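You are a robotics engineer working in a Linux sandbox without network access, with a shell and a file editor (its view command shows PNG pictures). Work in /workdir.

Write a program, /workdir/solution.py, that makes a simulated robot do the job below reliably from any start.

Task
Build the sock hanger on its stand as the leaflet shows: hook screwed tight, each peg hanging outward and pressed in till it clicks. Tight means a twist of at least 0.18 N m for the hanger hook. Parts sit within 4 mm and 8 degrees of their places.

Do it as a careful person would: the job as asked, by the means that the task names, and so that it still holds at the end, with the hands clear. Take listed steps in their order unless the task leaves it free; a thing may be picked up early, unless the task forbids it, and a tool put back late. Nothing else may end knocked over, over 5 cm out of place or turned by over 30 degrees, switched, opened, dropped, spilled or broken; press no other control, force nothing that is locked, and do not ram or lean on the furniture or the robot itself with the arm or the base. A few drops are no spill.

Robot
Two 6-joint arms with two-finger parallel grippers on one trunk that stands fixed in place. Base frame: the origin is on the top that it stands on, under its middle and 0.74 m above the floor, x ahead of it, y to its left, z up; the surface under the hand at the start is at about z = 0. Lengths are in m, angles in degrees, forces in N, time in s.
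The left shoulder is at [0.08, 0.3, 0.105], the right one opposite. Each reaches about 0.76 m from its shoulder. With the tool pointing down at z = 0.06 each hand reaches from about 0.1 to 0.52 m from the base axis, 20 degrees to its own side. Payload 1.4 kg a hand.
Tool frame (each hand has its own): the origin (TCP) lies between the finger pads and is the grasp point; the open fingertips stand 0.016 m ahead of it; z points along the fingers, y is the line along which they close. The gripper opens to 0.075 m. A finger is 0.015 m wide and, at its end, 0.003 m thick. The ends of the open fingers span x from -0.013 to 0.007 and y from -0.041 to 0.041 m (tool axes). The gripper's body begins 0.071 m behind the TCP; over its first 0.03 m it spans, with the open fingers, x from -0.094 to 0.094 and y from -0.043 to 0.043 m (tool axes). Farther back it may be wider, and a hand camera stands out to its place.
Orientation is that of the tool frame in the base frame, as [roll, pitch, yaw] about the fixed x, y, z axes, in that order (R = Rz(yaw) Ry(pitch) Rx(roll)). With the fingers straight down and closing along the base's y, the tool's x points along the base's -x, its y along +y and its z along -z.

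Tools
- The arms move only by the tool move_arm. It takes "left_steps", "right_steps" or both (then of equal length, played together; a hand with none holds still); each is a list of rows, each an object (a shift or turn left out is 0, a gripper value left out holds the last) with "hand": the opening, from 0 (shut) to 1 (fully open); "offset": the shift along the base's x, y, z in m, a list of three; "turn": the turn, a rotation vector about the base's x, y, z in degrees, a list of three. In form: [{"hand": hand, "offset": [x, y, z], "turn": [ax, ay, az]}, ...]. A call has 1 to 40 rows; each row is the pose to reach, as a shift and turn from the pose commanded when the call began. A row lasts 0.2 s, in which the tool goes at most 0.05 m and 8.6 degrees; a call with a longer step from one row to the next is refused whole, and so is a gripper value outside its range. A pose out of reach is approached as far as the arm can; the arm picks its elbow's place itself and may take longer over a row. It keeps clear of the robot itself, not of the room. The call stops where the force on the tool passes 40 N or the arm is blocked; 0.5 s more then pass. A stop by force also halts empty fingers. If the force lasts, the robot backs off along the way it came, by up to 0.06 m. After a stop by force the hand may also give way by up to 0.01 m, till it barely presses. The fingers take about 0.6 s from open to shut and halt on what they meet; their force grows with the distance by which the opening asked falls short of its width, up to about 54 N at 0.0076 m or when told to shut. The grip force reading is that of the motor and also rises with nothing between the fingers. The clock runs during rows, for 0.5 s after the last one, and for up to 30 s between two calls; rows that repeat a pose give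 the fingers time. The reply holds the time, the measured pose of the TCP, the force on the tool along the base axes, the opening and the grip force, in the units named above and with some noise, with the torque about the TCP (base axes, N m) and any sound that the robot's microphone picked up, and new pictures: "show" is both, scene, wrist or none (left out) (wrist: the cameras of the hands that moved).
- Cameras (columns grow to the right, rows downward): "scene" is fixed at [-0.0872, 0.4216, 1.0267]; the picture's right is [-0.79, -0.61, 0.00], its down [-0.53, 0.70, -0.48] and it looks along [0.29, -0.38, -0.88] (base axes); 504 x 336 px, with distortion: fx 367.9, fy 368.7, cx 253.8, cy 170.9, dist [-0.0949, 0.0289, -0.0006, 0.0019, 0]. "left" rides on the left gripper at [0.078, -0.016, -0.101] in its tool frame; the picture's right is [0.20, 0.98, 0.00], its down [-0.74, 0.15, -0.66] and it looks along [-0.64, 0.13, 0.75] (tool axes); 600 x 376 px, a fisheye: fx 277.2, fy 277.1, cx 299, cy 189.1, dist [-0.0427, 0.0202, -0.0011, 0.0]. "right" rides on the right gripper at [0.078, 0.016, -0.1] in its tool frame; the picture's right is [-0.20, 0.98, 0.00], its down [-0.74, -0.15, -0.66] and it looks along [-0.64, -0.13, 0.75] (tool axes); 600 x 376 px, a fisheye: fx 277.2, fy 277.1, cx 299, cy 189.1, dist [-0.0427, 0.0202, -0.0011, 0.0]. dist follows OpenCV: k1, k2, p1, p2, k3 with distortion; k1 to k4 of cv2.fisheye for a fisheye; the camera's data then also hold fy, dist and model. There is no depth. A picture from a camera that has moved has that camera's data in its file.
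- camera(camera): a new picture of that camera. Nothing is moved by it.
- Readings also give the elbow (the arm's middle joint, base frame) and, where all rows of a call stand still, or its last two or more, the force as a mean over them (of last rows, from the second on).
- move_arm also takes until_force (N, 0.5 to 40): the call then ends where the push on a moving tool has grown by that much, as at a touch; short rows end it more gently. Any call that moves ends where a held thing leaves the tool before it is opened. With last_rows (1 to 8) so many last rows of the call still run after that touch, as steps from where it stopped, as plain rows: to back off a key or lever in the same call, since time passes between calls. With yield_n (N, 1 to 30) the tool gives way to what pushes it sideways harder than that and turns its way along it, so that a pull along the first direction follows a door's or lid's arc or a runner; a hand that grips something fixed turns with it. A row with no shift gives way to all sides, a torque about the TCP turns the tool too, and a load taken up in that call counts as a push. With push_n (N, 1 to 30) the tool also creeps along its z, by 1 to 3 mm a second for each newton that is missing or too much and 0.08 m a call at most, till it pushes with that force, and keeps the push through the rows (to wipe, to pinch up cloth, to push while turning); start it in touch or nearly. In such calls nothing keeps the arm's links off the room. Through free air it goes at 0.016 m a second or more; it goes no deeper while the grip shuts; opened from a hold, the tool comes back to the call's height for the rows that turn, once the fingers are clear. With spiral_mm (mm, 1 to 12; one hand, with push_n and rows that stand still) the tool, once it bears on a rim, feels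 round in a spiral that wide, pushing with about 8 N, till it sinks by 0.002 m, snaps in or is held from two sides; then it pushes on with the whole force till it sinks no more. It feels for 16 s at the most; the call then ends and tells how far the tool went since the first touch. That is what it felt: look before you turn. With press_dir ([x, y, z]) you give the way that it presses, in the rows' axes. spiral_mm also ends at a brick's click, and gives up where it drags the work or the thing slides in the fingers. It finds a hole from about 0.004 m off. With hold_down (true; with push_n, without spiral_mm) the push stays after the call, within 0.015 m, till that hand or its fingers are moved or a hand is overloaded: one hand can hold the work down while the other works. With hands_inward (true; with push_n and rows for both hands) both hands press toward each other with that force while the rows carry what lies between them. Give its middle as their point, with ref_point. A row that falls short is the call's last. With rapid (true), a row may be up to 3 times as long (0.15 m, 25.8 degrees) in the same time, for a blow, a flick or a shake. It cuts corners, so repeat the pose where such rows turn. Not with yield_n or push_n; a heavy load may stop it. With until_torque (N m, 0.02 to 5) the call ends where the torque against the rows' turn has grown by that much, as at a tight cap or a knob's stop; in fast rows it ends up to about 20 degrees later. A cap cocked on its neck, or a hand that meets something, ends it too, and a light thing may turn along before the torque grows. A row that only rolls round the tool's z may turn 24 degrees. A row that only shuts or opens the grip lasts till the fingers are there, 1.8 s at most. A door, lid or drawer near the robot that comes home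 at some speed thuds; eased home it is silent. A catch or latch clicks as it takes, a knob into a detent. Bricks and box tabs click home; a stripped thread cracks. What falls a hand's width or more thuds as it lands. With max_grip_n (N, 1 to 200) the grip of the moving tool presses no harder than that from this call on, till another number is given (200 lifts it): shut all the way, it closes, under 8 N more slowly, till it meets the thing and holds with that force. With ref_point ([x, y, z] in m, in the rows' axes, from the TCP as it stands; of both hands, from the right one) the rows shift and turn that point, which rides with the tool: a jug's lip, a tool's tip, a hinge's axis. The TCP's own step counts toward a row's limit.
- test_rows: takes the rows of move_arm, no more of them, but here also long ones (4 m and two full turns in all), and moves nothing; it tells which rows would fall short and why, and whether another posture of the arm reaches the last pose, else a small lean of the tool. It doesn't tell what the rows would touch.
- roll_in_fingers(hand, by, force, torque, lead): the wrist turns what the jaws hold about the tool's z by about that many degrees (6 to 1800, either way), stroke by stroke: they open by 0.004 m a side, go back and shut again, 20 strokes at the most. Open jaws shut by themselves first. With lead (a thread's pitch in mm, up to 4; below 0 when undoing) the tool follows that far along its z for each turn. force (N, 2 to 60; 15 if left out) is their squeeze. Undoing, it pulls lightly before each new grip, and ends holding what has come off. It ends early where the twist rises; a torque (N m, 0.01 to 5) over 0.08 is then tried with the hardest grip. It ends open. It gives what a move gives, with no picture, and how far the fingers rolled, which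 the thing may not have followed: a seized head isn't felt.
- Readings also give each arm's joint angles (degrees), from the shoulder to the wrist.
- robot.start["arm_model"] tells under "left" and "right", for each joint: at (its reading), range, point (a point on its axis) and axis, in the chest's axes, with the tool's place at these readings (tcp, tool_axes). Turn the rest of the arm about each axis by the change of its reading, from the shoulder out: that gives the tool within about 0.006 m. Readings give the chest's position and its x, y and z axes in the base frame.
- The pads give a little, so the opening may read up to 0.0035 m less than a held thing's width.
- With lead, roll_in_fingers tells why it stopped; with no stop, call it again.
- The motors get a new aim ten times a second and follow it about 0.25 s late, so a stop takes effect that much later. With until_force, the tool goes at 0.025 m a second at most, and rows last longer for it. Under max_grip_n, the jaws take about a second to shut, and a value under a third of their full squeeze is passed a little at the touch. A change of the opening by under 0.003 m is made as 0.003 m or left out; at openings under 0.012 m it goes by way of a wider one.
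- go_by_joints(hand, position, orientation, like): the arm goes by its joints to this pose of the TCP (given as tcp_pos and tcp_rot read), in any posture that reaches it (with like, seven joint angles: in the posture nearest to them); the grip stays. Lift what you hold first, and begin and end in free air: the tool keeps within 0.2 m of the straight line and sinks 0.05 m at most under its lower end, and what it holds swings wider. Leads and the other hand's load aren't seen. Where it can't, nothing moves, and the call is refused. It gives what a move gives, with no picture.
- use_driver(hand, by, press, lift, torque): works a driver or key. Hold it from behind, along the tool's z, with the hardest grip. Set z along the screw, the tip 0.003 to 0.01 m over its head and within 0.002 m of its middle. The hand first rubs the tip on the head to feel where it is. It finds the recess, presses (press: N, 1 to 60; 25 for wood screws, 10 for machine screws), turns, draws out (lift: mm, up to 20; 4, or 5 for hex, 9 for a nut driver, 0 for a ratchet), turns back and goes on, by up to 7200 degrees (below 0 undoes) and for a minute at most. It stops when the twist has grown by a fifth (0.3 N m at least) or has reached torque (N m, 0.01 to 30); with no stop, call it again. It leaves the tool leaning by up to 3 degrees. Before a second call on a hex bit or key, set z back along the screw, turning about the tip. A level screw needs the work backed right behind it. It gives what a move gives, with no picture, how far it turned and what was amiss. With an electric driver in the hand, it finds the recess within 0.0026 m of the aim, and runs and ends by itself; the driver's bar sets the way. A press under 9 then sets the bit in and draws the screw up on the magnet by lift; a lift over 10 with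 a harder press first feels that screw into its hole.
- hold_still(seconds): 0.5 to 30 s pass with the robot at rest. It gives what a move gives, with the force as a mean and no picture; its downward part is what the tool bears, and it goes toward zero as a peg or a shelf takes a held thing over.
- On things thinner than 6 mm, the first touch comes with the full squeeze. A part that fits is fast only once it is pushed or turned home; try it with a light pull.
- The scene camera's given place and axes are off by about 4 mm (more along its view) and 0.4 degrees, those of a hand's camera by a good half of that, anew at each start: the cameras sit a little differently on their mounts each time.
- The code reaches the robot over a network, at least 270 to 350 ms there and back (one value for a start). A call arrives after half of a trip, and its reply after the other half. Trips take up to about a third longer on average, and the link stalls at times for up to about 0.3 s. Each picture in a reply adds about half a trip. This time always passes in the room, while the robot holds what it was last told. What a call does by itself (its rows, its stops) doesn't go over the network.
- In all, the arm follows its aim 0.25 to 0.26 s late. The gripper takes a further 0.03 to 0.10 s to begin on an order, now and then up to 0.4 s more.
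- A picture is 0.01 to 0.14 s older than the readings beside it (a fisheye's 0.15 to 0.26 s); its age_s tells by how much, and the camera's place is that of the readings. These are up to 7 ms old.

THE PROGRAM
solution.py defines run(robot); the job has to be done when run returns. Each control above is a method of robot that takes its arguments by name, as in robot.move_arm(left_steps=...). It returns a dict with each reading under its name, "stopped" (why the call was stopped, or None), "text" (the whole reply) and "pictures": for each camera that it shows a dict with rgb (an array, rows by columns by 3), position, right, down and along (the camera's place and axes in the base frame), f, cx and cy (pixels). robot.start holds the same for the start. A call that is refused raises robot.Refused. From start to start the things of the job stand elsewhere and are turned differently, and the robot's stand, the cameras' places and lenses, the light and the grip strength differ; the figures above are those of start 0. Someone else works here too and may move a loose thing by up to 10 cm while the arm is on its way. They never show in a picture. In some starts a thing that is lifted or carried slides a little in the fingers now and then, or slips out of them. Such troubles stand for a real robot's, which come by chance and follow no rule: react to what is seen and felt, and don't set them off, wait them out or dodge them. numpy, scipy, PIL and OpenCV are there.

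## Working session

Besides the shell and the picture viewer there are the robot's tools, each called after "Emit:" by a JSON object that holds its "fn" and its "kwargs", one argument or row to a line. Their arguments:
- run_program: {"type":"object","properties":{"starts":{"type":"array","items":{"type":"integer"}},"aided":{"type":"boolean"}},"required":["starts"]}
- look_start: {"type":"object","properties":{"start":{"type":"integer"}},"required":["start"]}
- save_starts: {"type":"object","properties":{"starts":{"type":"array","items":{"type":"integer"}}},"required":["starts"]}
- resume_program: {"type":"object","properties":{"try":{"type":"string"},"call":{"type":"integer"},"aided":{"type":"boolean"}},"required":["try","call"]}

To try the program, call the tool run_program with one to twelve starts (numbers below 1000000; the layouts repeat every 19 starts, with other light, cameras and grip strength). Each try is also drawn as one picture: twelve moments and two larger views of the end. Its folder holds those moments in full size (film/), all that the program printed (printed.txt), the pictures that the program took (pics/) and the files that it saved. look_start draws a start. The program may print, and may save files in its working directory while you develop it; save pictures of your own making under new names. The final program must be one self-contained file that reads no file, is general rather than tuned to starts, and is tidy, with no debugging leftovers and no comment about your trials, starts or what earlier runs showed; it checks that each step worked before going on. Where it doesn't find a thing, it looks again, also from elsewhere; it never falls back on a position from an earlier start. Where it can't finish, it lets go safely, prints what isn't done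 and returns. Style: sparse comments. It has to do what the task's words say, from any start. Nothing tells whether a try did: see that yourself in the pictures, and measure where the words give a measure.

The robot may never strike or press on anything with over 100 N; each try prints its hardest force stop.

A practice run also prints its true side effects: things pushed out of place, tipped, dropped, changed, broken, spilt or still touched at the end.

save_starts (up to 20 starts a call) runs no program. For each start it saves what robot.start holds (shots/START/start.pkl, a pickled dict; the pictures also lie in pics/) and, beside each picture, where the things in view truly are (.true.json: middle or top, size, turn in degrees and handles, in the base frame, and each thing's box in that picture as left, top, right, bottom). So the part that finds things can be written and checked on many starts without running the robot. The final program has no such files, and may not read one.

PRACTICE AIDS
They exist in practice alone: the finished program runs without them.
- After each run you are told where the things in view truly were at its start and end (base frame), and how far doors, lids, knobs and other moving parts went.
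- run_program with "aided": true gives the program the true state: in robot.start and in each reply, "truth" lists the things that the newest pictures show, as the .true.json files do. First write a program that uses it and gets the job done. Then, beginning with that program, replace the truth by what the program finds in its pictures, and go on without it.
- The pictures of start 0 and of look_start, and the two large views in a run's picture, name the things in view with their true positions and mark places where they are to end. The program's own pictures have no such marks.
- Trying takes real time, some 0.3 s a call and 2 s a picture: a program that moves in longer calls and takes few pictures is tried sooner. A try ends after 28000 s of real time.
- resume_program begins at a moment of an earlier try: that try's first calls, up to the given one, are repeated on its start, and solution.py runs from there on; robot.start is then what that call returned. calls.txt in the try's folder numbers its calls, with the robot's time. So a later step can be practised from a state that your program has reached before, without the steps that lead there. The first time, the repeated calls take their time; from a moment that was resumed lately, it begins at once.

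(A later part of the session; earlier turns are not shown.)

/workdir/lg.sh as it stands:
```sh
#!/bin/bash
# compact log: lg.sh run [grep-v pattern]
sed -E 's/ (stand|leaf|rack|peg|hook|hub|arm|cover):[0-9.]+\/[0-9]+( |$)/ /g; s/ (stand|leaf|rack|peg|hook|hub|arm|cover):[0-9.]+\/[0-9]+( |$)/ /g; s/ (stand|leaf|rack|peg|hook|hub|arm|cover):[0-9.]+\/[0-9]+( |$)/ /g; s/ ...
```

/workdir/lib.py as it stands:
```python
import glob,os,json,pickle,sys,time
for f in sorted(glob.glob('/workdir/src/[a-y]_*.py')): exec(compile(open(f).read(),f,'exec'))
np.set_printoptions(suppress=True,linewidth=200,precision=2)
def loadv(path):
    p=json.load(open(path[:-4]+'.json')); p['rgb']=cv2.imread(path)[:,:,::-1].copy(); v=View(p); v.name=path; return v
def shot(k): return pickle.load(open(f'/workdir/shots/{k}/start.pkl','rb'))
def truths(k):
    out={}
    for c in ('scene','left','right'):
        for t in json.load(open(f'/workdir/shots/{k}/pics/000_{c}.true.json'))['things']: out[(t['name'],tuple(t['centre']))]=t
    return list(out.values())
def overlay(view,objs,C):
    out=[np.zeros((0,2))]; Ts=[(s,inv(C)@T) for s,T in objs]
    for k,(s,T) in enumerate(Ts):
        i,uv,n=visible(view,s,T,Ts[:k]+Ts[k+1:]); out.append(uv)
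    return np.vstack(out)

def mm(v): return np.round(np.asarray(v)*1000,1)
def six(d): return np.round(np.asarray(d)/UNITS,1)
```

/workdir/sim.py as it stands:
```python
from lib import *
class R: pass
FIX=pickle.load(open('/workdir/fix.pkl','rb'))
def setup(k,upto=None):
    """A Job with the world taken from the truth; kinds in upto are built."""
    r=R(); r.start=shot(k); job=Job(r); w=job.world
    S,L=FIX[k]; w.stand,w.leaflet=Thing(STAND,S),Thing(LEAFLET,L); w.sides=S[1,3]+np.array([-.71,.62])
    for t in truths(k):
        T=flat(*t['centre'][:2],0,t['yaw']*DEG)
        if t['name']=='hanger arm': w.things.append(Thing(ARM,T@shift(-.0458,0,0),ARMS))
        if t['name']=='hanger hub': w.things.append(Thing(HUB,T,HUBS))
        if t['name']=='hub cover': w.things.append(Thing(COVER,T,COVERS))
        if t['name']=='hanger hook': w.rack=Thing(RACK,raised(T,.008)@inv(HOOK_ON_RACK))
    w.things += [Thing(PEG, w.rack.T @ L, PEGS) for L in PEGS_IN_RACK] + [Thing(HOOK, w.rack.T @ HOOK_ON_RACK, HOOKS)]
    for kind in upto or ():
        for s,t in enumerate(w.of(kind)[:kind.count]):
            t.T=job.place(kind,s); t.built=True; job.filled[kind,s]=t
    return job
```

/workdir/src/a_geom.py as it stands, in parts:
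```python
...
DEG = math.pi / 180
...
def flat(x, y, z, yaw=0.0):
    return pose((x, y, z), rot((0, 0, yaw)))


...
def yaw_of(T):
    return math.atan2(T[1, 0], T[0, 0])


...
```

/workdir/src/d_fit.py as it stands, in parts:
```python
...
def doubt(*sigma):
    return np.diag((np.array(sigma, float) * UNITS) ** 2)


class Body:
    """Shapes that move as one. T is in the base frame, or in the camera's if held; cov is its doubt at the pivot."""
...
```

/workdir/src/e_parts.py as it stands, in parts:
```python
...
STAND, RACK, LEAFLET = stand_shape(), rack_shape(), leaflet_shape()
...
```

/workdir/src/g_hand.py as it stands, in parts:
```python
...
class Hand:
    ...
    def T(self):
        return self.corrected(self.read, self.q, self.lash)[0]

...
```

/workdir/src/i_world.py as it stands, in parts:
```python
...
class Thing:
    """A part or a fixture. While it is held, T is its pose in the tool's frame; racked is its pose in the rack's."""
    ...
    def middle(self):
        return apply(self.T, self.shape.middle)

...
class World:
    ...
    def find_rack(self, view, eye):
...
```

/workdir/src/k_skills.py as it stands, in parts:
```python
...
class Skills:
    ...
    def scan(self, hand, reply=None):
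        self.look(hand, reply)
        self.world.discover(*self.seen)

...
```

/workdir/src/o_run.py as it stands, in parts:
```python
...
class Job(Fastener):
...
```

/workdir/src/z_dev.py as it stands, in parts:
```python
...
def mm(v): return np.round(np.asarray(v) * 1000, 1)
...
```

View /workdir/runs/016_start24/film.png

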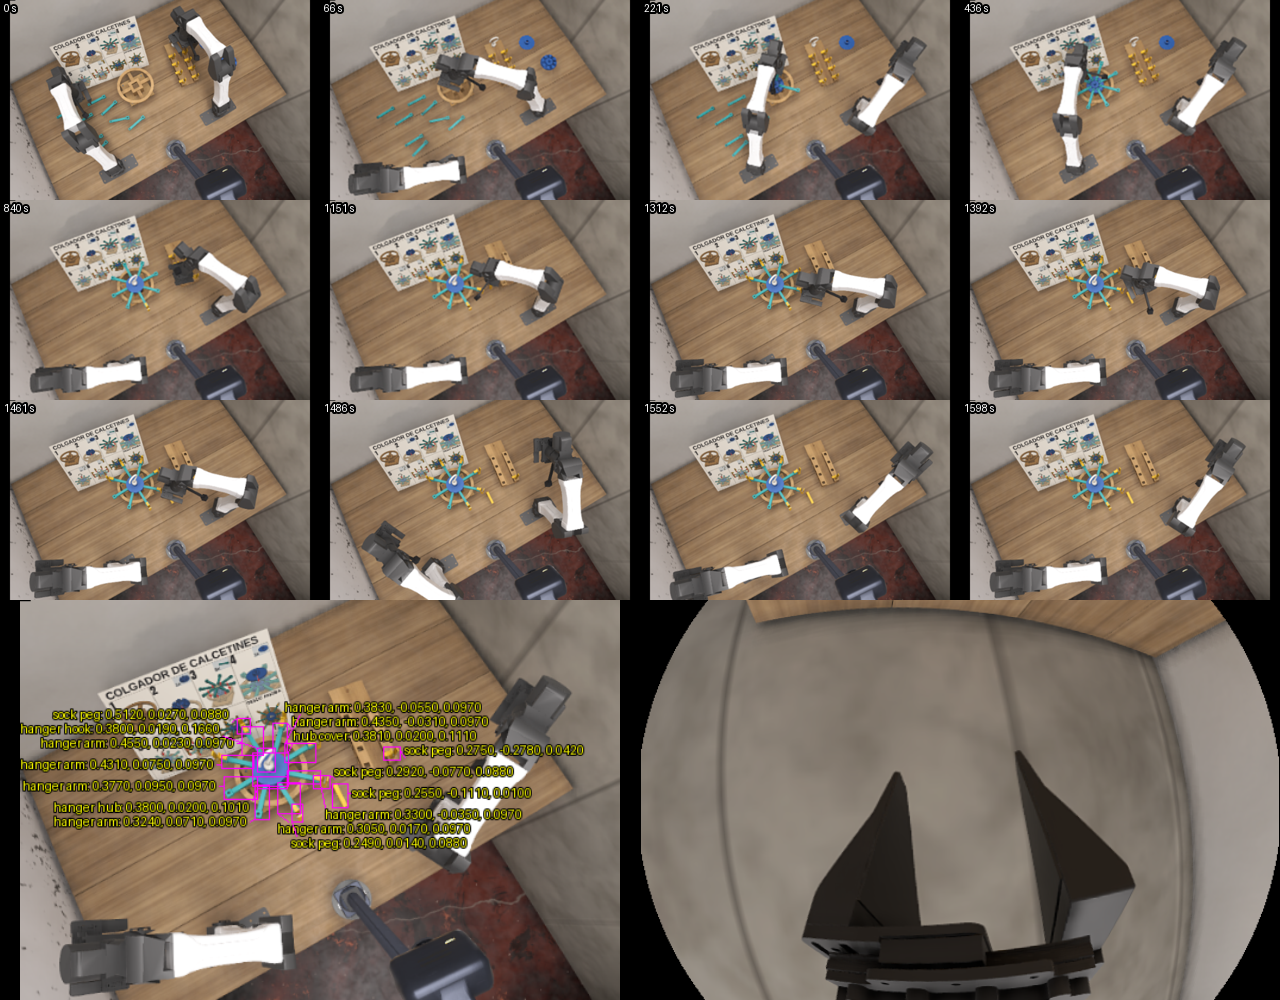

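```bash
cd /workdir; grep -H "RESULT\|Setback\|Error\|OUT OF" /tmp/mk/*.txt | cut -c1-200; ls runs/016_start32/pics | head -20
```

```text
/tmp/mk/0.txt:RESULT 0 [] 402 calls 753.6 s 52
/tmp/mk/1.txt:RESULT 1 [] 401 calls 744.7 s 49
/tmp/mk/10.txt:RESULT 10 [] 401 calls 745.1 s 51
/tmp/mk/11.txt:RESULT 11 [] 399 calls 750.7 s 50
/tmp/mk/12.txt:RESULT 12 [] 388 calls 710.8000000000001 s 51
/tmp/mk/14.txt:RESULT 14 [] 397 calls 731.9000000000001 s 44
/tmp/mk/15.txt:RESULT 15 [] 399 calls 743.1 s 42
/tmp/mk/16.txt:RESULT 16 [] 400 calls 736.4000000000001 s 51
/tmp/mk/17.txt:RESULT 17 [] 398 calls 744.8000000000001 s 43
/tmp/mk/18.txt:RESULT 18 [] 416 calls 777.2 s 52
/tmp/mk/2.txt:RESULT 2 [] 374 calls 686.6 s 55
/tmp/mk/3.txt:RESULT 3 [] 400 calls 744.2 s 49
/tmp/mk/4.txt:RESULT 4 [] 400 calls 754.6 s 49
/tmp/mk/6.txt:RESULT 6 [] 399 calls 748.7 s 57
/tmp/mk/7.txt:RESULT 7 [] 402 calls 752.4000000000001 s 49
/tmp/mk/8.txt:RESULT 8 [] 399 calls 740.7 s 47
/tmp/mk/9.txt:RESULT 9 [] 422 calls 768.6 s 57
000_left.json
000_left.png
000_right.json
000_right.png
000_scene.json
000_scene.png
001_scene.json
001_scene.png
005_scene.json
005_scene.png
007_scene.json
007_scene.png
011_scene.json
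011_scene.png
012_scene.json
012_scene.png
016_scene.json
016_scene.png
018_scene.json
018_scene.png
```

```bash
cd /workdir; ./lg.sh 016_start24 | awk -F'[][]' '$2>=347 && $2<=480' | cut -c1-190; ls runs/016_start24/ov | tr '\n' ' ' | cut -c1-200
```

```text
[347] look right eye [-0.1 0.1 -0.1 0.1 -0. 0. ] cover:0.87/216 peg:0.66/365[-0.3 -0.8 -1.5 -0.2 0.1 1.1] 0.6s
[347] released peg [ 377.4 -101.6 106.8] yaw -90.3 tilt 0.3
[347] HOME? peg 3 [-0.4 -0.7 2.9 -0.2 0.2 0.8] True
[347] PLAN peg [ 374.6 -295. 42.1] right [0, 0, 0]/90/45 slot 5 
[348] look right eye [ 0. -0.3 0.5 0. -0. -0. ] 0.3s
[350] look right eye [-0. 0.4 0.2 -0. -0. -0.1] peg:0.58/309[-0.4 -0.3 -0. 0. -0. 1.5] 0.3s
[352] took peg [-0.9 0. -0. -0. -0.2 0. ] open 18.5
[354] look right eye [ 0.3 0.3 -0.2 0.2 -0.1 -0. ] arm:0.88/178 *peg:0.47/305[-0.5 0.4 -0. -0.2 -0.2 0.2] 0.6s
[354] part off [ 1.4 0.8 22.7 0.3 -0. -0.3] tip 22.7 F [2.4 0.5 0. ] M [ 0. -0.03 0.04] lag [-0.9 -0.4 -0.2]
[355] look right eye [-0. 0.2 0.1 0. -0. 0. ] arm:0.86/176 *peg:0.47/303[-0.5 0.4 -0.1 -0.2 -0.2 0.1] 0.6s
[355] part off [-0.6 0.5 15.6 0.1 0.4 0.3] tip 15.5 F [-1.1 0.3 -1.3] M [ 0.02 -0.01 -0.03] lag [-0.7 1.5 -0.5]
[361] look right eye [-0.7 0.6 -0.1 -0. -0. 0.1] arm:0.87/174 *peg:0.45/304[-0.5 0.4 -0. -0.2 0.1 0.2] 0.6s
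[361] part off [-2.7 1.1 12.4 0.3 0.1 0.1] tip 12.1 F [-3.1 -1.5 1.7] M [-0.04 0.13 -0.07] lag [-8.3 4. -5.4]
[361] wiggle
[362] look right eye [-0.2 0.4 0.3 0. -0. 0.1] arm:0.85/172 *peg:0.43/303[-0.5 0.4 -0. -0.2 -0.1 0.2] 0.5s
[362] part off [-2.4 1.4 12.3 1.2 -0.2 -0.4] tip 12.0 F [0.6 0.4 2.6] M [ 0.02 0.14 -0.01] lag [-9.9 3.2 -4.4]
[362] wiggle
[363] look right eye [-0.1 0. 0. -0. -0. 0. ] arm:0.83/174 *peg:0.43/302[-0.5 0.4 -0.1 -0.3 -0.2 0.2] 0.5s
[363] part off [-0.2 1.9 12.1 1.1 -0.1 -0.2] tip 12.0 F [-3.2 -0.3 1.3] M [0.05 0.04 0.06] lag [-10.8 3.5 -3.2]
[365] look right eye [ 0.8 -0.4 0.2 0. 0.1 -0.1] arm:0.85/177 *peg:0.45/301[-0.5 0.4 -0.1 -0.2 -0.1 0.2] 0.5s
[365] part off [ 2.2 -1.3 16.7 0.3 -0.2 -0.2] tip 16.9 F [-1.8 -2.5 -0.5] M [ 0.06 -0.02 0.04] lag [-3.3 1.2 -1.1]
[370] look right eye [-0.1 -0.2 0.1 0. 0. 0. ] arm:0.86/175 *peg:0.45/302[-0.5 0.4 -0.1 -0.3 -0.4 0.2] 0.5s
[370] part off [-0.3 -0. 11. 0.6 -0.1 -0.8] tip 10.9 F [1.9 0.3 2.8] M [-0.07 0.12 -0.03] lag [-7. 2.3 -4.2]
[370] wiggle
[371] look right eye [-0.1 -0.1 -0.1 -0. 0. 0. ] arm:0.84/174 *peg:0.46/294[-0.5 0.4 -0.1 -0.2 -0.3 0.2] 0.5s
[371] part off [ 0.1 -0.5 7.7 -0. -0.1 -0.8] tip 7.6 F [1.5 1. 2. ] M [-0.01 0.12 0.03] lag [-5.7 2.4 -1.5]
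[372] look right eye [-0. 0.2 0. -0. 0.1 -0. ] arm:0.83/173 *peg:0.46/289[-0.5 0.4 -0.1 -0.2 -0.2 0.1] 0.5s
[372] part off [ 0.1 -0.8 6.4 0.1 -0.3 -0.7] tip 6.4 F [-0.2 0.1 2.3] M [-0.06 0.15 -0.02] lag [-5. 0.8 -4.1]
[372] wiggle
[373] look right eye [ 0.2 -0.2 -0. -0. 0. -0. ] arm:0.82/171 *peg:0.44/285[-0.5 0.4 -0.1 -0.3 -0.4 0.2] 0.6s
[373] part off [ 0.3 -1.2 4.7 0.3 0. -0.9] tip 4.7 F [-8.6 -3.5 -2.6] M [ 0.06 0.12 -0.01] lag [-4.5 1.3 -2.2]
[376] look right eye [ 0.3 0.5 0.1 -0.1 0. -0. ] arm:0.86/176 peg:0.27/337[-0.2 -0.5 -2. 0.7 -2. -1. ] 0.5s
[376] LOSE peg [500.4 24.2 109.5] yaw 3.3 tilt 4.8
[377] look right eye [ 0.1 0.1 0. -0. -0. 0. ] arm:0.85/176 3.1s
[377] ADD peg [502.2 28.4 104.4] yaw -5.9 tilt 9.2 sure 0.25 askew
[377] HOME? peg 5 [ 1.3 2.4 0.3 -9.2 0.6 -10.3] False
[377] PLAN peg [513.9 24.2 86.4] left [0, 0, 0]/270/35 slot 6 
[379] look left eye [ 0.4 -0.6 -0.1 0.1 0. 0.3] arm:0.81/168 hub:0.72/93 peg:0.58/320[-0.2 2.5 1.4 0.5 0.2 -1.3] 1.0s
[381] look left eye [-0.3 -0.6 0.3 -0. -0.1 -0. ] arm:0.80/153 peg:0.52/351[-0.3 0.4 -0.4 0.3 0.1 -1.1] 0.5s
[385] took peg [-0.8 -0. 0. -0. -0.1 -0. ] open 18.5
[387] look left eye [ 1.4 0.4 -0.3 -0.1 0.1 0.1] arm:0.80/180 *peg:0.54/319[-0.4 -0.5 0.2 0.2 -0.2 -0.1] 0.7s
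[387] part off [-2.1 1.6 19.4 0.3 0.3 0. ] tip 19.4 F [ 1.8 -0.8 0.2] M [ 0. -0.04 0.03] lag [ 1.7 -0.8 1.3]
[388] look left eye [-0.1 -0.4 -0.3 0. 0. -0. ] arm:0.83/180 *peg:0.53/319[-0.2 -0.5 0.1 0.3 -0.2 -0.1] 0.7s
[388] part off [-1.5 1.5 14.7 0.2 0.3 0.2] tip 14.7 F [ 1.2 -1. 0.8] M [0.02 0.02 0.02] lag [ 1.3 -1. -0.2]
[393] look left eye [-0. 0.9 -0.1 -0.1 -0.1 -0.1] arm:0.81/180 *peg:0.53/319[-0.2 -0.5 0.1 0.4 -0.3 -0.2] 0.6s
[393] part off [ 2.3 -1.6 12. -1.8 -0.2 1.8] tip 12.0 F [1.1 0.1 2.2] M [-0.03 0.11 0. ] lag [-6.4 2.2 -5.3]
[393] wiggle
[394] look left eye [ 0.2 0.6 -0.1 -0.1 -0. -0.1] arm:0.82/180 *peg:0.49/319[-0.3 -0.5 0.3 0.3 -0.3 -0.1] 0.6s
[394] part off [ 2.4 -2.3 11.7 -1.6 -0.5 2.1] tip 11.8 F [1.3 0.1 3.1] M [-0.01 0.12 0.02] lag [-7.9 2.2 -4.8]
[394] wiggle
[395] look left eye [ 0.4 0. 0.1 -0. 0. 0. ] arm:0.82/180 *peg:0.50/308[-0.2 -0.5 0.2 0.3 -0.5 -0.1] 0.5s
[395] part off [-0.3 -0.2 2.9 -0.2 -0.1 -0.7] tip 2.9 F [-1.4 0.3 -1.1] M [-0.01 -0.01 0.03] lag [ 0.9 1.5 -1. ]
[398] look left eye [ 0.1 0.2 -0.1 -0. -0. -0.1] arm:0.81/180 peg:0.57/357[ 0. 0.6 -1.2 -0.7 -0.5 -0.6] 0.6s
[398] released peg [464.8 102.7 106.9] yaw 45.2 tilt 1.1
[398] HOME? peg 6 [-0.4 -0.1 1.9 -1. -0.6 -0.2] True
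[398] PLAN peg [ 435.1 -231.7 42. ] right [0, 0, 0]/90/45 slot 5 
[400] look right eye [-0.1 0. 0.3 -0.3 -0.1 -0.1] 0.3s
[402] look right eye [ 0.1 0.1 0.1 -0.1 -0. -0. ] peg:0.68/211[-0.2 -0.5 -0. 0. -0. 0.8] 0.3s
[404] took peg [-0.9 -0. 0.4 -0. -0.3 0. ] open 18.5
[406] SLID [ 4. -0.1 -4.3 0.1 -10.3 -0. ] 0.47
[406] look right eye [ 0.2 0.1 0.3 -0.1 0. -0.1] arm:0.84/164 *peg:0.47/299[-0.2 0.1 -0. -0.1 0.5 0. ] 0.6s
[406] part off [ 2. 2.6 21. -10. -0.5 -1.5] tip 21.2 F [1.5 0. 0.5] M [-0.02 0.03 0.02] lag [-2.2 -0.4 -0.8]
[407] look right eye [-0.1 -0.6 -0.1 -0.1 0.1 -0.1] arm:0.77/146 *peg:0.47/290[-0.2 0.1 -0.2 0. 0.4 -0. ] 0.5s
[407] part off [ 2.2 1.8 11.1 -0.9 0.2 -0.3] tip 11.2 F [2.6 2. 0.8] M [-0.01 -0.02 -0.01] lag [ 2.6 -1.3 3.6]
[413] look right eye [ 0.2 -0.5 -0.3 -0. 0. -0. ] arm:0.62/112 *peg:0.42/278[-0.2 0. -0.1 0. 0.3 0. ] 0.5s
[413] part off [ 0.4 0.4 6. 0.2 0.1 -0. ] tip 6.0 F [ 0.5 -0.4 0.6] M [0.01 0.04 0.03] lag [-2.1 0.6 0.3]
[414] look right eye [-0. -0. -0. 0. -0. 0.] arm:0.68/106 *peg:0.42/276[-0.3 0. -0.1 0. 0.5 -0. ] 0.5s
[414] part off [ 0.4 0.3 5.6 0.4 -0.1 -0.5] tip 5.6 F [1. 0.1 1.6] M [-0.07 0.09 0. ] lag [-3.8 -0.2 -1.6]
[414] wiggle
[415] look right eye [-0. 0.2 -0. -0. -0. 0. ] arm:0.63/104 *peg:0.45/273[-0.3 0.1 -0.2 0. 0.6 -0. ] 0.5s
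[415] part off [ 0.3 0.2 5. 0.5 -0.1 -1.1] tip 5.0 F [2. 0.8 1.9] M [-0.02 0.08 -0.09] lag [-4.2 -0.9 0.2]
[418] look right eye [-0.5 0.1 0.1 -0. -0. -0.1] arm:0.81/160 peg:0.65/288[ 0. -0.8 -4.1 0.9 4.6 -0.5] 0.5s
[418] released peg [501.4 23.7 107.3] yaw 0.8 tilt 1.5
[418] HOME? peg 5 [-0.1 -0.4 2.4 1.4 -0.5 -3.4] True
[418] PLAN peg [ 385.3 -223.5 42. ] right [3, 0, 2]/180/25 slot 0 RELAY [ 301. -160.4 52. ] yaw 120.0 tilt 0.0
[419] look right eye [-0.2 -0.6 -0.2 -0. 0.1 -0.3] peg:0.58/119 peg:0.72/272 0.5s
[421] look right eye [ 0.4 -0.7 -0. -0. -0.1 0.1] arm:0.65/101 peg:0.68/267[ 0.4 0.5 -0. -0. 0. -0.1] 0.3s
[423] took peg [ 0.5 0. -0.2 0. 0.1 -0. ] open 11.0
[425] look right eye [-1. 0.4 0.9 -0.3 -0.3 -0.1] arm:0.71/127 *peg:0.59/234[-0.4 -0.2 -0.6 -0.1 -1. 0.1] 0.4s
[430] look right eye [ 0.3 -0. 0.3 -0. -0. -0.2] arm:0.70/125 peg:0.49/278[-0.5 0.1 0.4 2.1 0. -0.9] 0.4s
[430] released peg [ 305.6 -162.4 51.9] yaw 118.1 tilt 2.3
[430] PLAN peg [ 299.2 -151.7 33.7] left [3, 0, 2]/180/25 slot 0 
[432] look left eye [-0.9 0.6 1.3 -0.1 -0.1 -0.1] cover:0.87/31 peg:0.48/324[-0.5 -1.1 -0. -0. -0. 0.3] 0.5s
[434] look left eye [-0.4 0.2 0.1 0. 0. -0.1] arm:0.72/106 peg:0.17/321[ 0.6 -0.2 -0. -0. -0. -0.5] 0.4s
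[434] LOSE peg [ 310.4 -174.2 52. ] yaw 120.9 tilt 0.0
[435] look left eye [ 0. 0. -0. -0. -0. 0.] arm:0.71/107 2.8s
[436] look left eye [-0.2 0.6 0.4 -0.2 -0.2 -0.1] peg:0.65/306 hub:0.68/105 0.5s
[438] look left eye [ 0.1 0. -0.2 -0.1 0.1 -0. ] arm:0.65/171 arm:0.91/128 0.5s
[440] look right eye [-0.2 0.1 0.6 -0.1 -0. 0. ] cover:0.70/144 0.4s
[441] ADD peg [ 303.8 -166.2 52. ] yaw 120.3 tilt 0.2 sure 0.44 
[444] ADD peg [ 306.7 -175. 52. ] yaw 110.9 tilt 0.0 sure 0.29 
[450] PLAN peg [ 297.8 -155.8 33.7] left [3, 0, 2]/180/25 slot 0 
[452] look left eye [-0.6 -0.7 0.8 -0. -0.1 0. ] cover:0.78/28 peg:0.21/325[-0.4 -0.5 -0. -0. -0. -0.1] 0.5s
[452] LOSE peg [ 303.8 -166.2 52. ] yaw 120.3 tilt 0.2
[453] look left eye [-0. -0. 0.1 -0. -0. 0. ] cover:0.75/28 2.7s
[454] look left eye [-0.2 0.3 0.4 -0.1 -0. -0. ] peg:0.64/298 hub:0.66/115 0.5s
[456] look left eye [-0.1 0.4 -0.5 -0.1 0. -0. ] arm:0.65/169 hub:0.46/102 0.6s
[456] ADD peg [ 307.9 -177.1 45.9] yaw 131.0 tilt 18.2 sure 0.49 askew
[456] PLAN peg [ 302.1 -162.8 30.4] right [0, 0, 0]/270/25 slot 0 
[458] look right eye [ 0. -0.8 0.1 0.1 -0.1 -0. ] peg:0.54/168 hub:0.43/27 peg:0.31/140[ 1.4 -0.4 2.1 -1. -2.5 -1.1] 0.6s
[458] LOSE peg [ 307.9 -177.1 45.9] yaw 131.0 tilt 18.2
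[459] look right eye [ 0. -0.1 0. -0. 0. 0. ] peg:0.52/170 hub:0.48/27 3.4s
[460] look right eye [ 0.2 -0. -0.1 -0. -0.1 0. ] arm:0.72/147 0.4s
[460] ADD peg [ 310. -182.1 39.8] yaw 148.8 tilt 36.7 sure 0.65 askew
[460] PLAN peg [ 301.1 -165.3 29. ] right [0, 0, 0]/270/25 slot 0 
[461] look right eye [ 0.3 -0.2 0.8 0. 0. -0.1] peg:0.49/21 peg:0.44/291[-1.9 -3.7 -4.2 -0. 1.4 -0.7] 0.6s
[461] LOSE peg [ 310. -182.1 39.8] yaw 148.8 tilt 36.7
[462] look right eye [ 0. -0. -0. -0. 0. -0.] peg:0.50/21 2.9s
[462] ADD peg [ 316.5 -191.3 8.5] yaw 123.5 tilt 64.8 sure 0.57 askew
[462] PLAN peg [ 307.5 -171.6 11.5] right [17, 0, 2]/180/55 slot 7 RELAY [ 237. -115. 52.] yaw 180.0 tilt 0.0
[463] look right eye [-1. -0.4 0. 0.2 -0.2 0. ] peg:0.87/146[-1.1 0.4 -0.4 -0.1 0.6 0.1] 0.3s
[465] look right eye [-0.5 0.5 -0.1 -0.2 -0.1 -0. ] peg:0.88/232[-1. -0.3 -0. 3.7 1. -0.3] 0.3s
[468] took peg [ 0.6 -0. 0. -0. 0.2 -0. ] open 11.2
[470] look right eye [-0.4 -0.2 0.6 0.1 -0. -0.2] cover:0.60/73 *peg:0.60/166[ 0.3 -0.2 -0.2 -0. 0.2 0.3] 0.6s
[475] look right eye [ 0. -0. 0.2 0. 0.1 -0. ] arm:0.78/35 peg:0.24/272[-0.4 0.2 3.2 2.5 -0.4 -1.2] 0.6s
[475] LOSE peg [ 241.3 -112.7 52.6] yaw 180.0 tilt 0.5
[476] look right eye [-0. 0.1 -0. 0. -0. 0. ] arm:0.83/35 3.1s
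[477] look right eye [ 0.6 0.4 -0.3 -0. -0.1 -0.1] arm:0.94/65 0.4s
[479] look right eye [ 0.4 0.1 -0. -0. -0. -0. ] peg:0.59/343 hub:0.50/56 0.5s
[480] look right eye [ 0.2 -0.2 -0.2 -0. -0.1 -0. ] arm:0.64/16 0.4s
0013.pkl 0013_left.jpg 0014.pkl 0014_left.jpg 0015.pkl 0015_left.jpg 0017.pkl 0017_right.jpg 0018.pkl 0018_right.jpg 0019.pkl 0019_right.jpg 0020.pkl 0020_right.jpg 0022.pkl 0022_right.jpg 0026.pkl 00
```

```bash
cd /workdir; cat mont.py; ls runs/016_start24/pics | grep png | awk -F_ '$1>=420 && $1<=480' | tr '\n' ' '; ls runs/016_start24/ov | grep jpg | awk -F_ '$1>=420 && $1<=480' | tr '\n' ' '
```

```text
import sys,cv2,numpy as np,os
# usage: mont.py out cols scale rot files...
out,cols,sc,rot=sys.argv[1],int(sys.argv[2]),float(sys.argv[3]),int(sys.argv[4])
ims=[]
for f in sys.argv[5:]:
    crop=None
    if '@' in f: f,c=f.split('@'); crop=list(map(int,c.split(',')))
    im=cv2.imread(f)
    if crop: im=im[crop[1]:crop[3],crop[0]:crop[2]]
    if rot and 'scene' not in f: im=im[::-1,::-1]
    im=cv2.resize(im,None,fx=sc,fy=sc,interpolation=cv2.INTER_CUBIC if sc>=1 else cv2.INTER_AREA)
    cv2.putText(im,os.path.basename(f)[:-4],(4,14),0,0.5,(0,255,255),1); ims.append(im)
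H=max(i.shape[0] for i in ims);W=max(i.shape[1] for i in ims)
ims=[cv2.copyMakeBorder(i,0,H-i.shape[0],0,W-i.shape[1],0) for i in ims]
while len(ims)%cols: ims.append(ims[0]*0)
cv2.imwrite(out,np.vstack([np.hstack(ims[r:r+cols]) for r in range(0,len(ims),cols)]))
421_right.png 422_right.png 423_right.png 424_right.png 427_right.png 428_right.png 430_left.png 432_left.png 439_left.png 440_left.png 445_left.png 446_left.png 447_left.png 450_left.png 452_right.png 454_right.png 459_right.png 460_right.png 466_right.png 467_right.png 468_right.png 471_right.png 472_right.png 474_right.png 478_right.png 0421_right.jpg 0425_right.jpg 0430_right.jpg 0432_left.jpg 0434_left.jpg 0435_left.jpg 0436_left.jpg 0438_left.jpg 0440_right.jpg 0452_left.jpg 0453_left.jpg 0454_left.jpg 0456_left.jpg 0458_right.jpg 0459_right.jpg 0460_right.jpg 0461_right.jpg 0462_right.jpg 0463_right.jpg 0465_right.jpg 0470_right.jpg 0475_right.jpg 0476_right.jpg 0477_right.jpg 0479_right.jpg 0480_right.jpg 
```

```bash
cd /workdir/runs/016_start24/ov; python3 ../../../mont.py /workdir/v/a.png 3 0.55 0 0425_right.jpg 0430_right.jpg 0432_left.jpg 0434_left.jpg 0436_left.jpg 0440_right.jpg 0452_left.jpg 0458_right.jpg 0461_right.jpg 0463_right.jpg 0470_right.jpg 0475_right.jpg
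```

```text
(no output)
```

View /workdir/v/a.png

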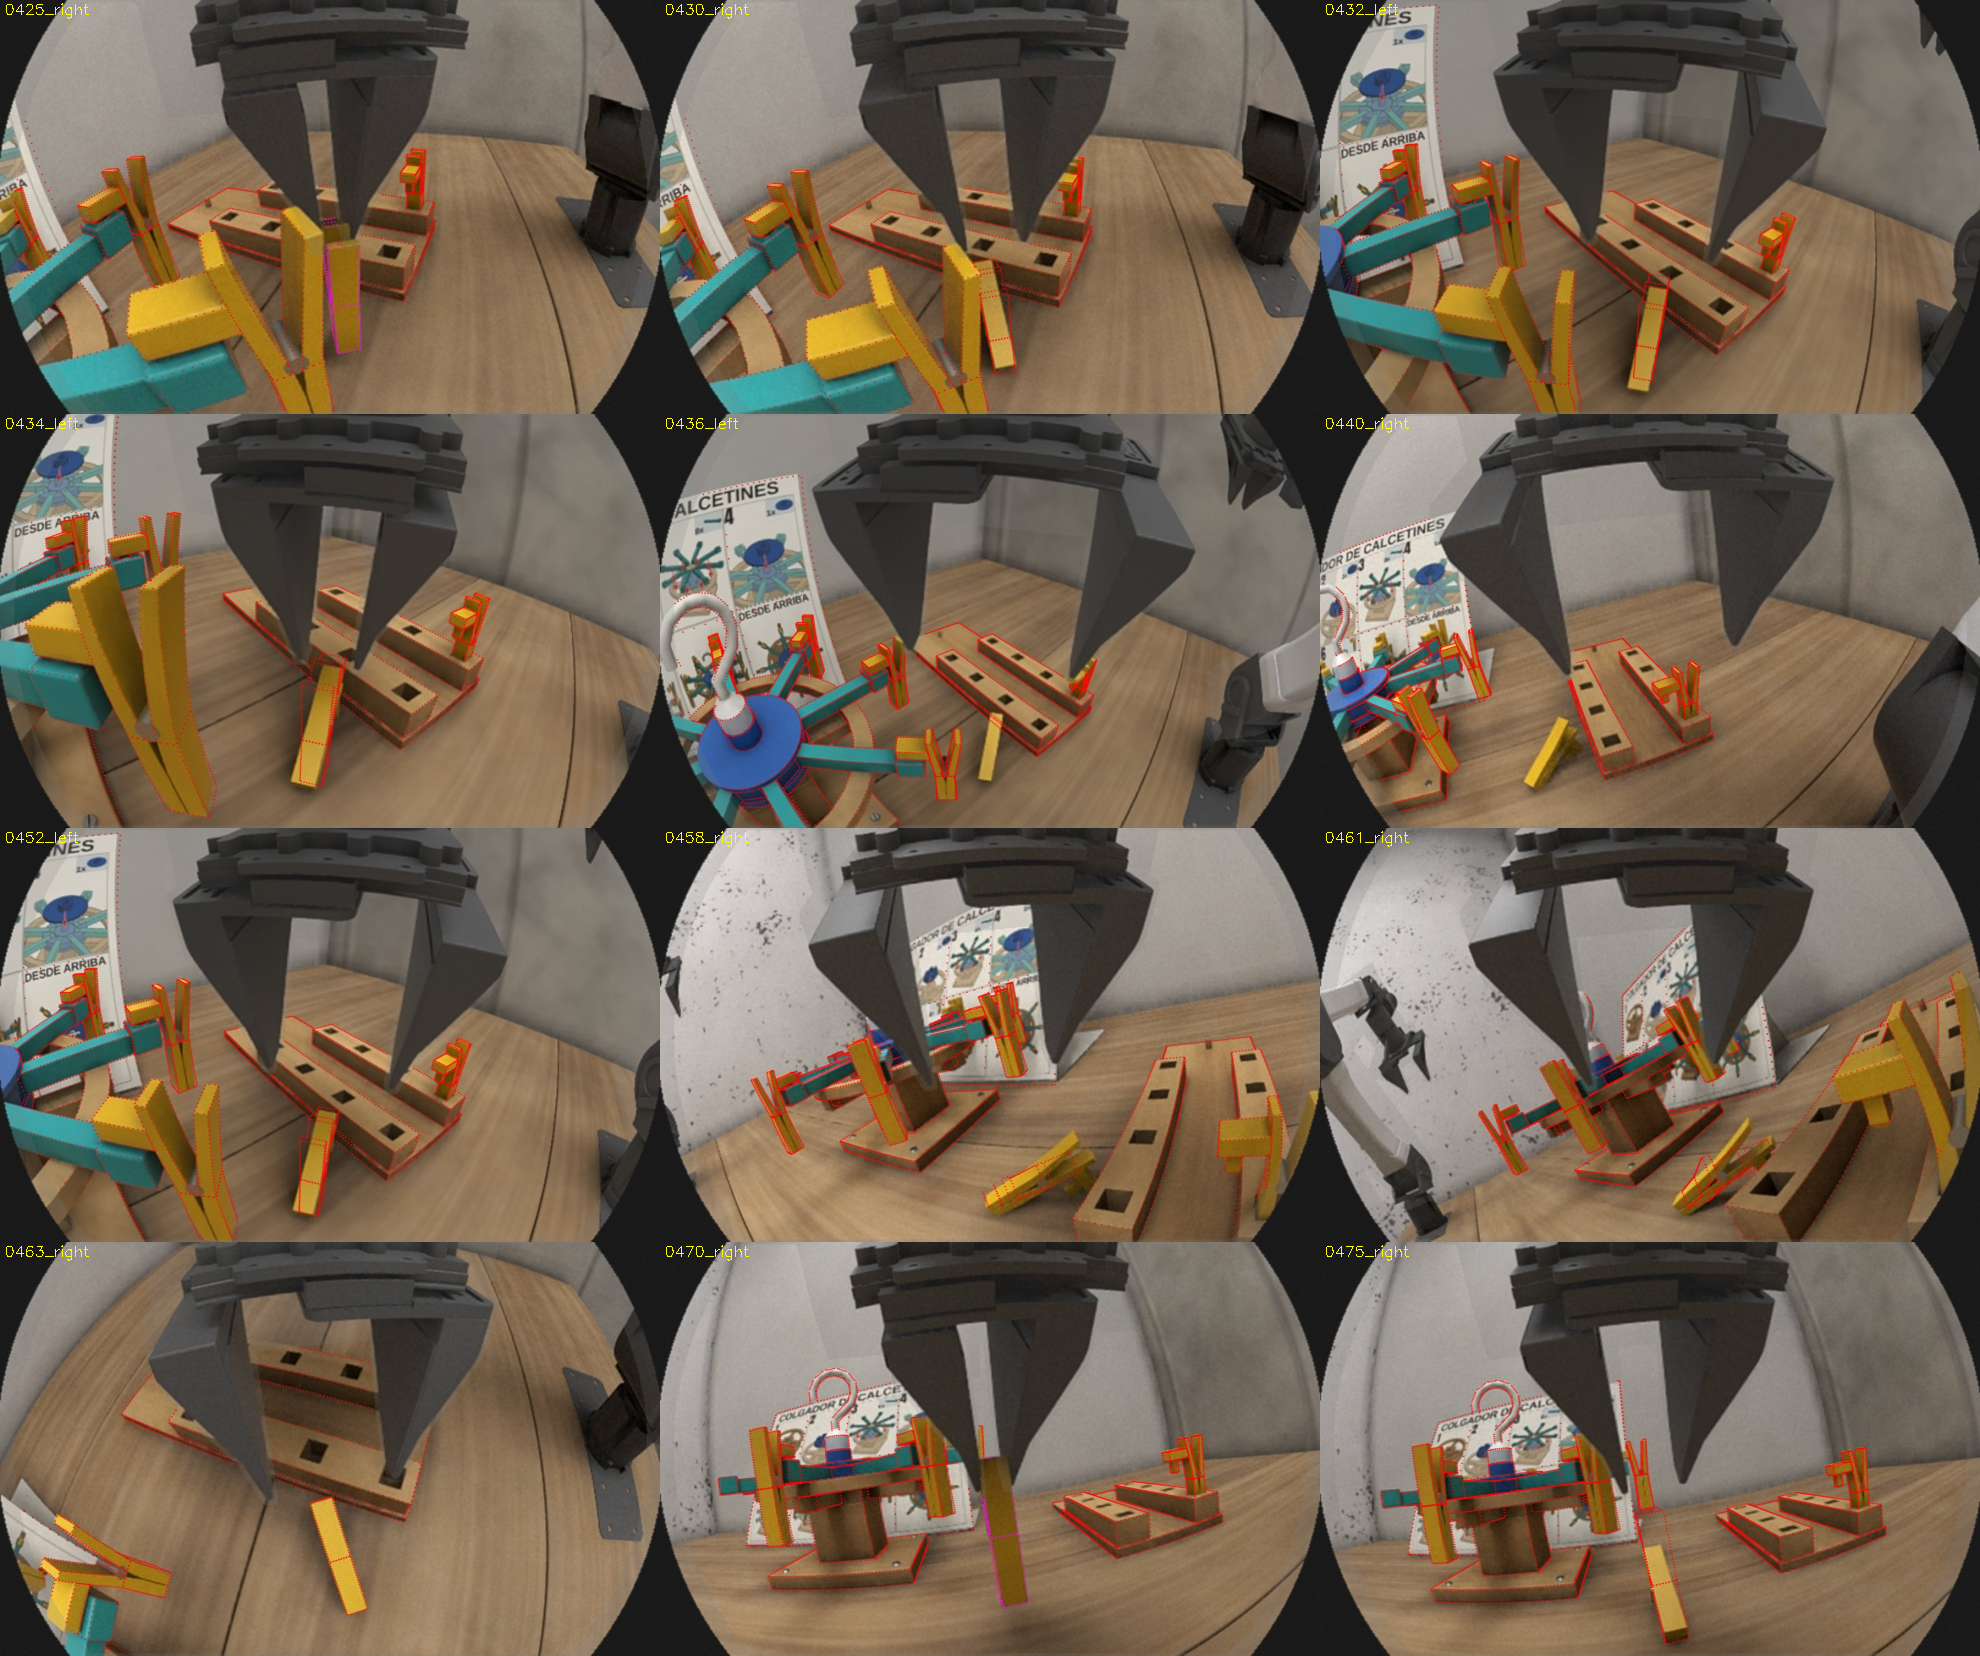

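```bash
cd /workdir; grep -l RELAY runs/*/printed.txt; cat > t36.py <<'E'
from sim import *
r=R(); r.start=shot(13); job=Job(r); w=job.world
for f in sorted(glob.glob('runs/016_start32/pics/*scene.png'))[1:5]:
    v=loadv(f); eye=Body([],v.T)
    def grid(x0, x1, y0, y1, step): return np.mgrid[x0:x1:step, y0:y1:step].reshape(2, -1).T
    b=w.scan(v, eye, STAND, grid(0.2, 0.62, -0.45, 0.5, 0.007), np.array([0, 30, -30]) * DEG, doubt(6, 6, 0.1, 0.01, 0.01, 12))
    print(f,'stand',mm(b.T[:3,3]),b.score)
    w.stand=Thing(STAND,flat(.3849,.2774,0)); x,y=w.stand.T[:2,3]
    b=w.scan(v, eye, LEAFLET, grid(x + 0.08, x + 0.3, y - 0.25, y + 0.25, 0.005), np.arange(-15, 16, 2) * DEG, doubt(4, 4, 0.1, 0.01, 0.01, 1.5))
    print('leaf',mm(b.T[:3,3]),yaw_of(b.T)/DEG,b.score); w.leaflet=Thing(LEAFLET,b.T); w.rack=None; w.things=[]
    w.find_rack(v,eye); print(w.rack and (mm(w.rack.middle()),yaw_of(w.rack.T)/DEG))
    w.stand=w.leaflet=None
E
python3 t36.py; python3 mont.py v/a.png 2 1.9 0 runs/016_start32/pics/001_scene.png runs/016_start32/pics/005_scene.png runs/016_start32/pics/007_scene.png runs/016_start32/pics/011_scene.png
```

```text
runs/016_start24/printed.txt
runs/016_start32/pics/001_scene.png stand [384.9 277.4  -0. ] 0.8582333300956053
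leaf [541.6 298.6  -0.1] -9.24811960293719 0.7982573694027956
None
runs/016_start32/pics/005_scene.png stand [385.  277.5  -0.1] 0.8553442024180782
leaf [541.7 298.6   0. ] -9.239516371658581 0.8000805766713053
None
runs/016_start32/pics/007_scene.png stand [384.7 277.6   0.1] 0.753707059046192
leaf [541.6 298.7  -0. ] -9.266275213275575 0.8059756280952477
None
runs/016_start32/pics/011_scene.png stand [384.7 277.4   0. ] 0.5480525276258983
leaf [541.7 298.6   0. ] -9.258305237723588 0.8089999439626431
None
```

View /workdir/v/a.png

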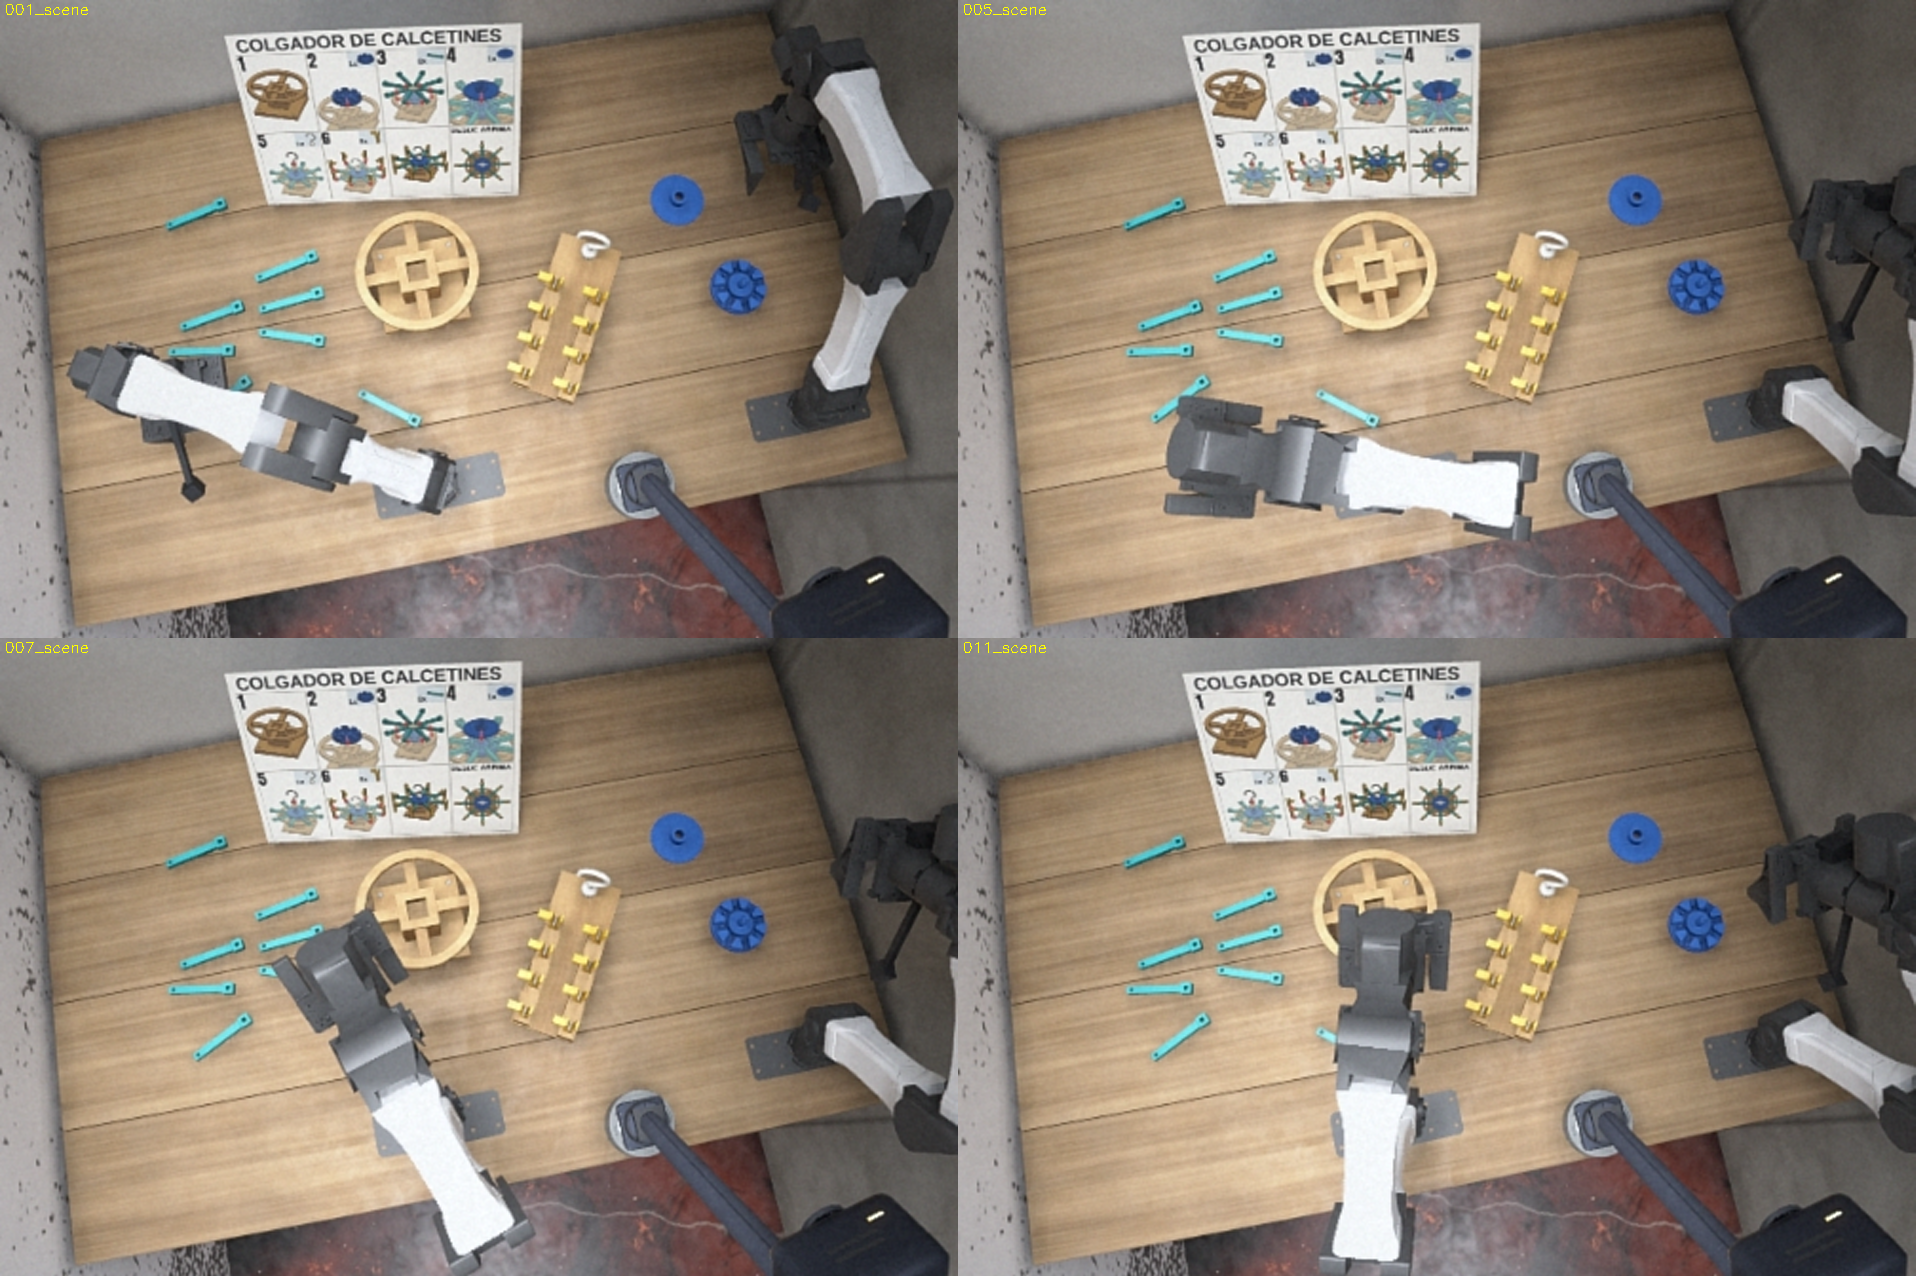

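Emit:
{"fn": "save_starts", "kwargs": {
  "starts": [1000,1001,1002,1003,1004,1005,1006,1007,1008,1009,1010,1011,1012,1013,1014,1015,1016,1017,1018,1019]
}}

```text
shots/1000: start.pkl, pics/000_scene.true.json, pics/000_right.true.json, pics/000_left.true.json
shots/1001: start.pkl, pics/000_scene.true.json, pics/000_right.true.json, pics/000_left.true.json
shots/1002: start.pkl, pics/000_scene.true.json, pics/000_right.true.json, pics/000_left.true.json
shots/1003: start.pkl, pics/000_scene.true.json, pics/000_right.true.json, pics/000_left.true.json
shots/1004: start.pkl, pics/000_scene.true.json, pics/000_right.true.json, pics/000_left.true.json
shots/1005: start.pkl, pics/000_scene.true.json, pics/000_right.true.json, pics/000_left.true.json
shots/1006: start.pkl, pics/000_scene.true.json, pics/000_right.true.json, pics/000_left.true.json
shots/1007: start.pkl, pics/000_scene.true.json, pics/000_right.true.json, pics/000_left.true.json
shots/1008: start.pkl, pics/000_scene.true.json, pics/000_right.true.json, pics/000_left.true.json
shots/1009: start.pkl, pics/000_scene.true.json, pics/000_right.true.json, pics/000_left.true.json
shots/1010: start.pkl, pics/000_scene.true.json, pics/000_right.true.json, pics/000_left.true.json
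shots/1011: start.pkl, pics/000_scene.true.json, pics/000_right.true.json, pics/000_left.true.json
shots/1012: start.pkl, pics/000_scene.true.json, pics/000_right.true.json, pics/000_left.true.json
shots/1013: start.pkl, pics/000_scene.true.json, pics/000_right.true.json, pics/000_left.true.json
shots/1014: start.pkl, pics/000_scene.true.json, pics/000_right.true.json, pics/000_left.true.json
shots/1015: start.pkl, pics/000_scene.true.json, pics/000_right.true.json, pics/000_left.true.json
shots/1016: start.pkl, pics/000_scene.true.json, pics/000_right.true.json, pics/000_left.true.json
shots/1017: start.pkl, pics/000_scene.true.json, pics/000_right.true.json, pics/000_left.true.json
shots/1018: start.pkl, pics/000_scene.true.json, pics/000_right.true.json, pics/000_left.true.json
shots/1019: start.pkl, pics/000_scene.true.json, pics/000_right.true.json, pics/000_left.true.json
```

Emit:
{"fn": "save_starts", "kwargs": {
  "starts": [1020,1021,1022,1023,1024,1025,1026,1027,1028,1029,1030,1031,1032,1033,1034,1035,1036,1037,1038,1039]
}}

```text
shots/1020: start.pkl, pics/000_scene.true.json, pics/000_right.true.json, pics/000_left.true.json
shots/1021: start.pkl, pics/000_scene.true.json, pics/000_right.true.json, pics/000_left.true.json
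shots/1022: start.pkl, pics/000_scene.true.json, pics/000_right.true.json, pics/000_left.true.json
shots/1023: start.pkl, pics/000_scene.true.json, pics/000_right.true.json, pics/000_left.true.json
shots/1024: start.pkl, pics/000_scene.true.json, pics/000_right.true.json, pics/000_left.true.json
shots/1025: start.pkl, pics/000_scene.true.json, pics/000_right.true.json, pics/000_left.true.json
shots/1026: start.pkl, pics/000_scene.true.json, pics/000_right.true.json, pics/000_left.true.json
shots/1027: start.pkl, pics/000_scene.true.json, pics/000_right.true.json, pics/000_left.true.json
shots/1028: start.pkl, pics/000_scene.true.json, pics/000_right.true.json, pics/000_left.true.json
shots/1029: start.pkl, pics/000_scene.true.json, pics/000_right.true.json, pics/000_left.true.json
shots/1030: start.pkl, pics/000_scene.true.json, pics/000_right.true.json, pics/000_left.true.json
shots/1031: start.pkl, pics/000_scene.true.json, pics/000_right.true.json, pics/000_left.true.json
shots/1032: start.pkl, pics/000_scene.true.json, pics/000_right.true.json, pics/000_left.true.json
shots/1033: start.pkl, pics/000_scene.true.json, pics/000_right.true.json, pics/000_left.true.json
shots/1034: start.pkl, pics/000_scene.true.json, pics/000_right.true.json, pics/000_left.true.json
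shots/1035: start.pkl, pics/000_scene.true.json, pics/000_right.true.json, pics/000_left.true.json
shots/1036: start.pkl, pics/000_scene.true.json, pics/000_right.true.json, pics/000_left.true.json
shots/1037: start.pkl, pics/000_scene.true.json, pics/000_right.true.json, pics/000_left.true.json
shots/1038: start.pkl, pics/000_scene.true.json, pics/000_right.true.json, pics/000_left.true.json
shots/1039: start.pkl, pics/000_scene.true.json, pics/000_right.true.json, pics/000_left.true.json
```

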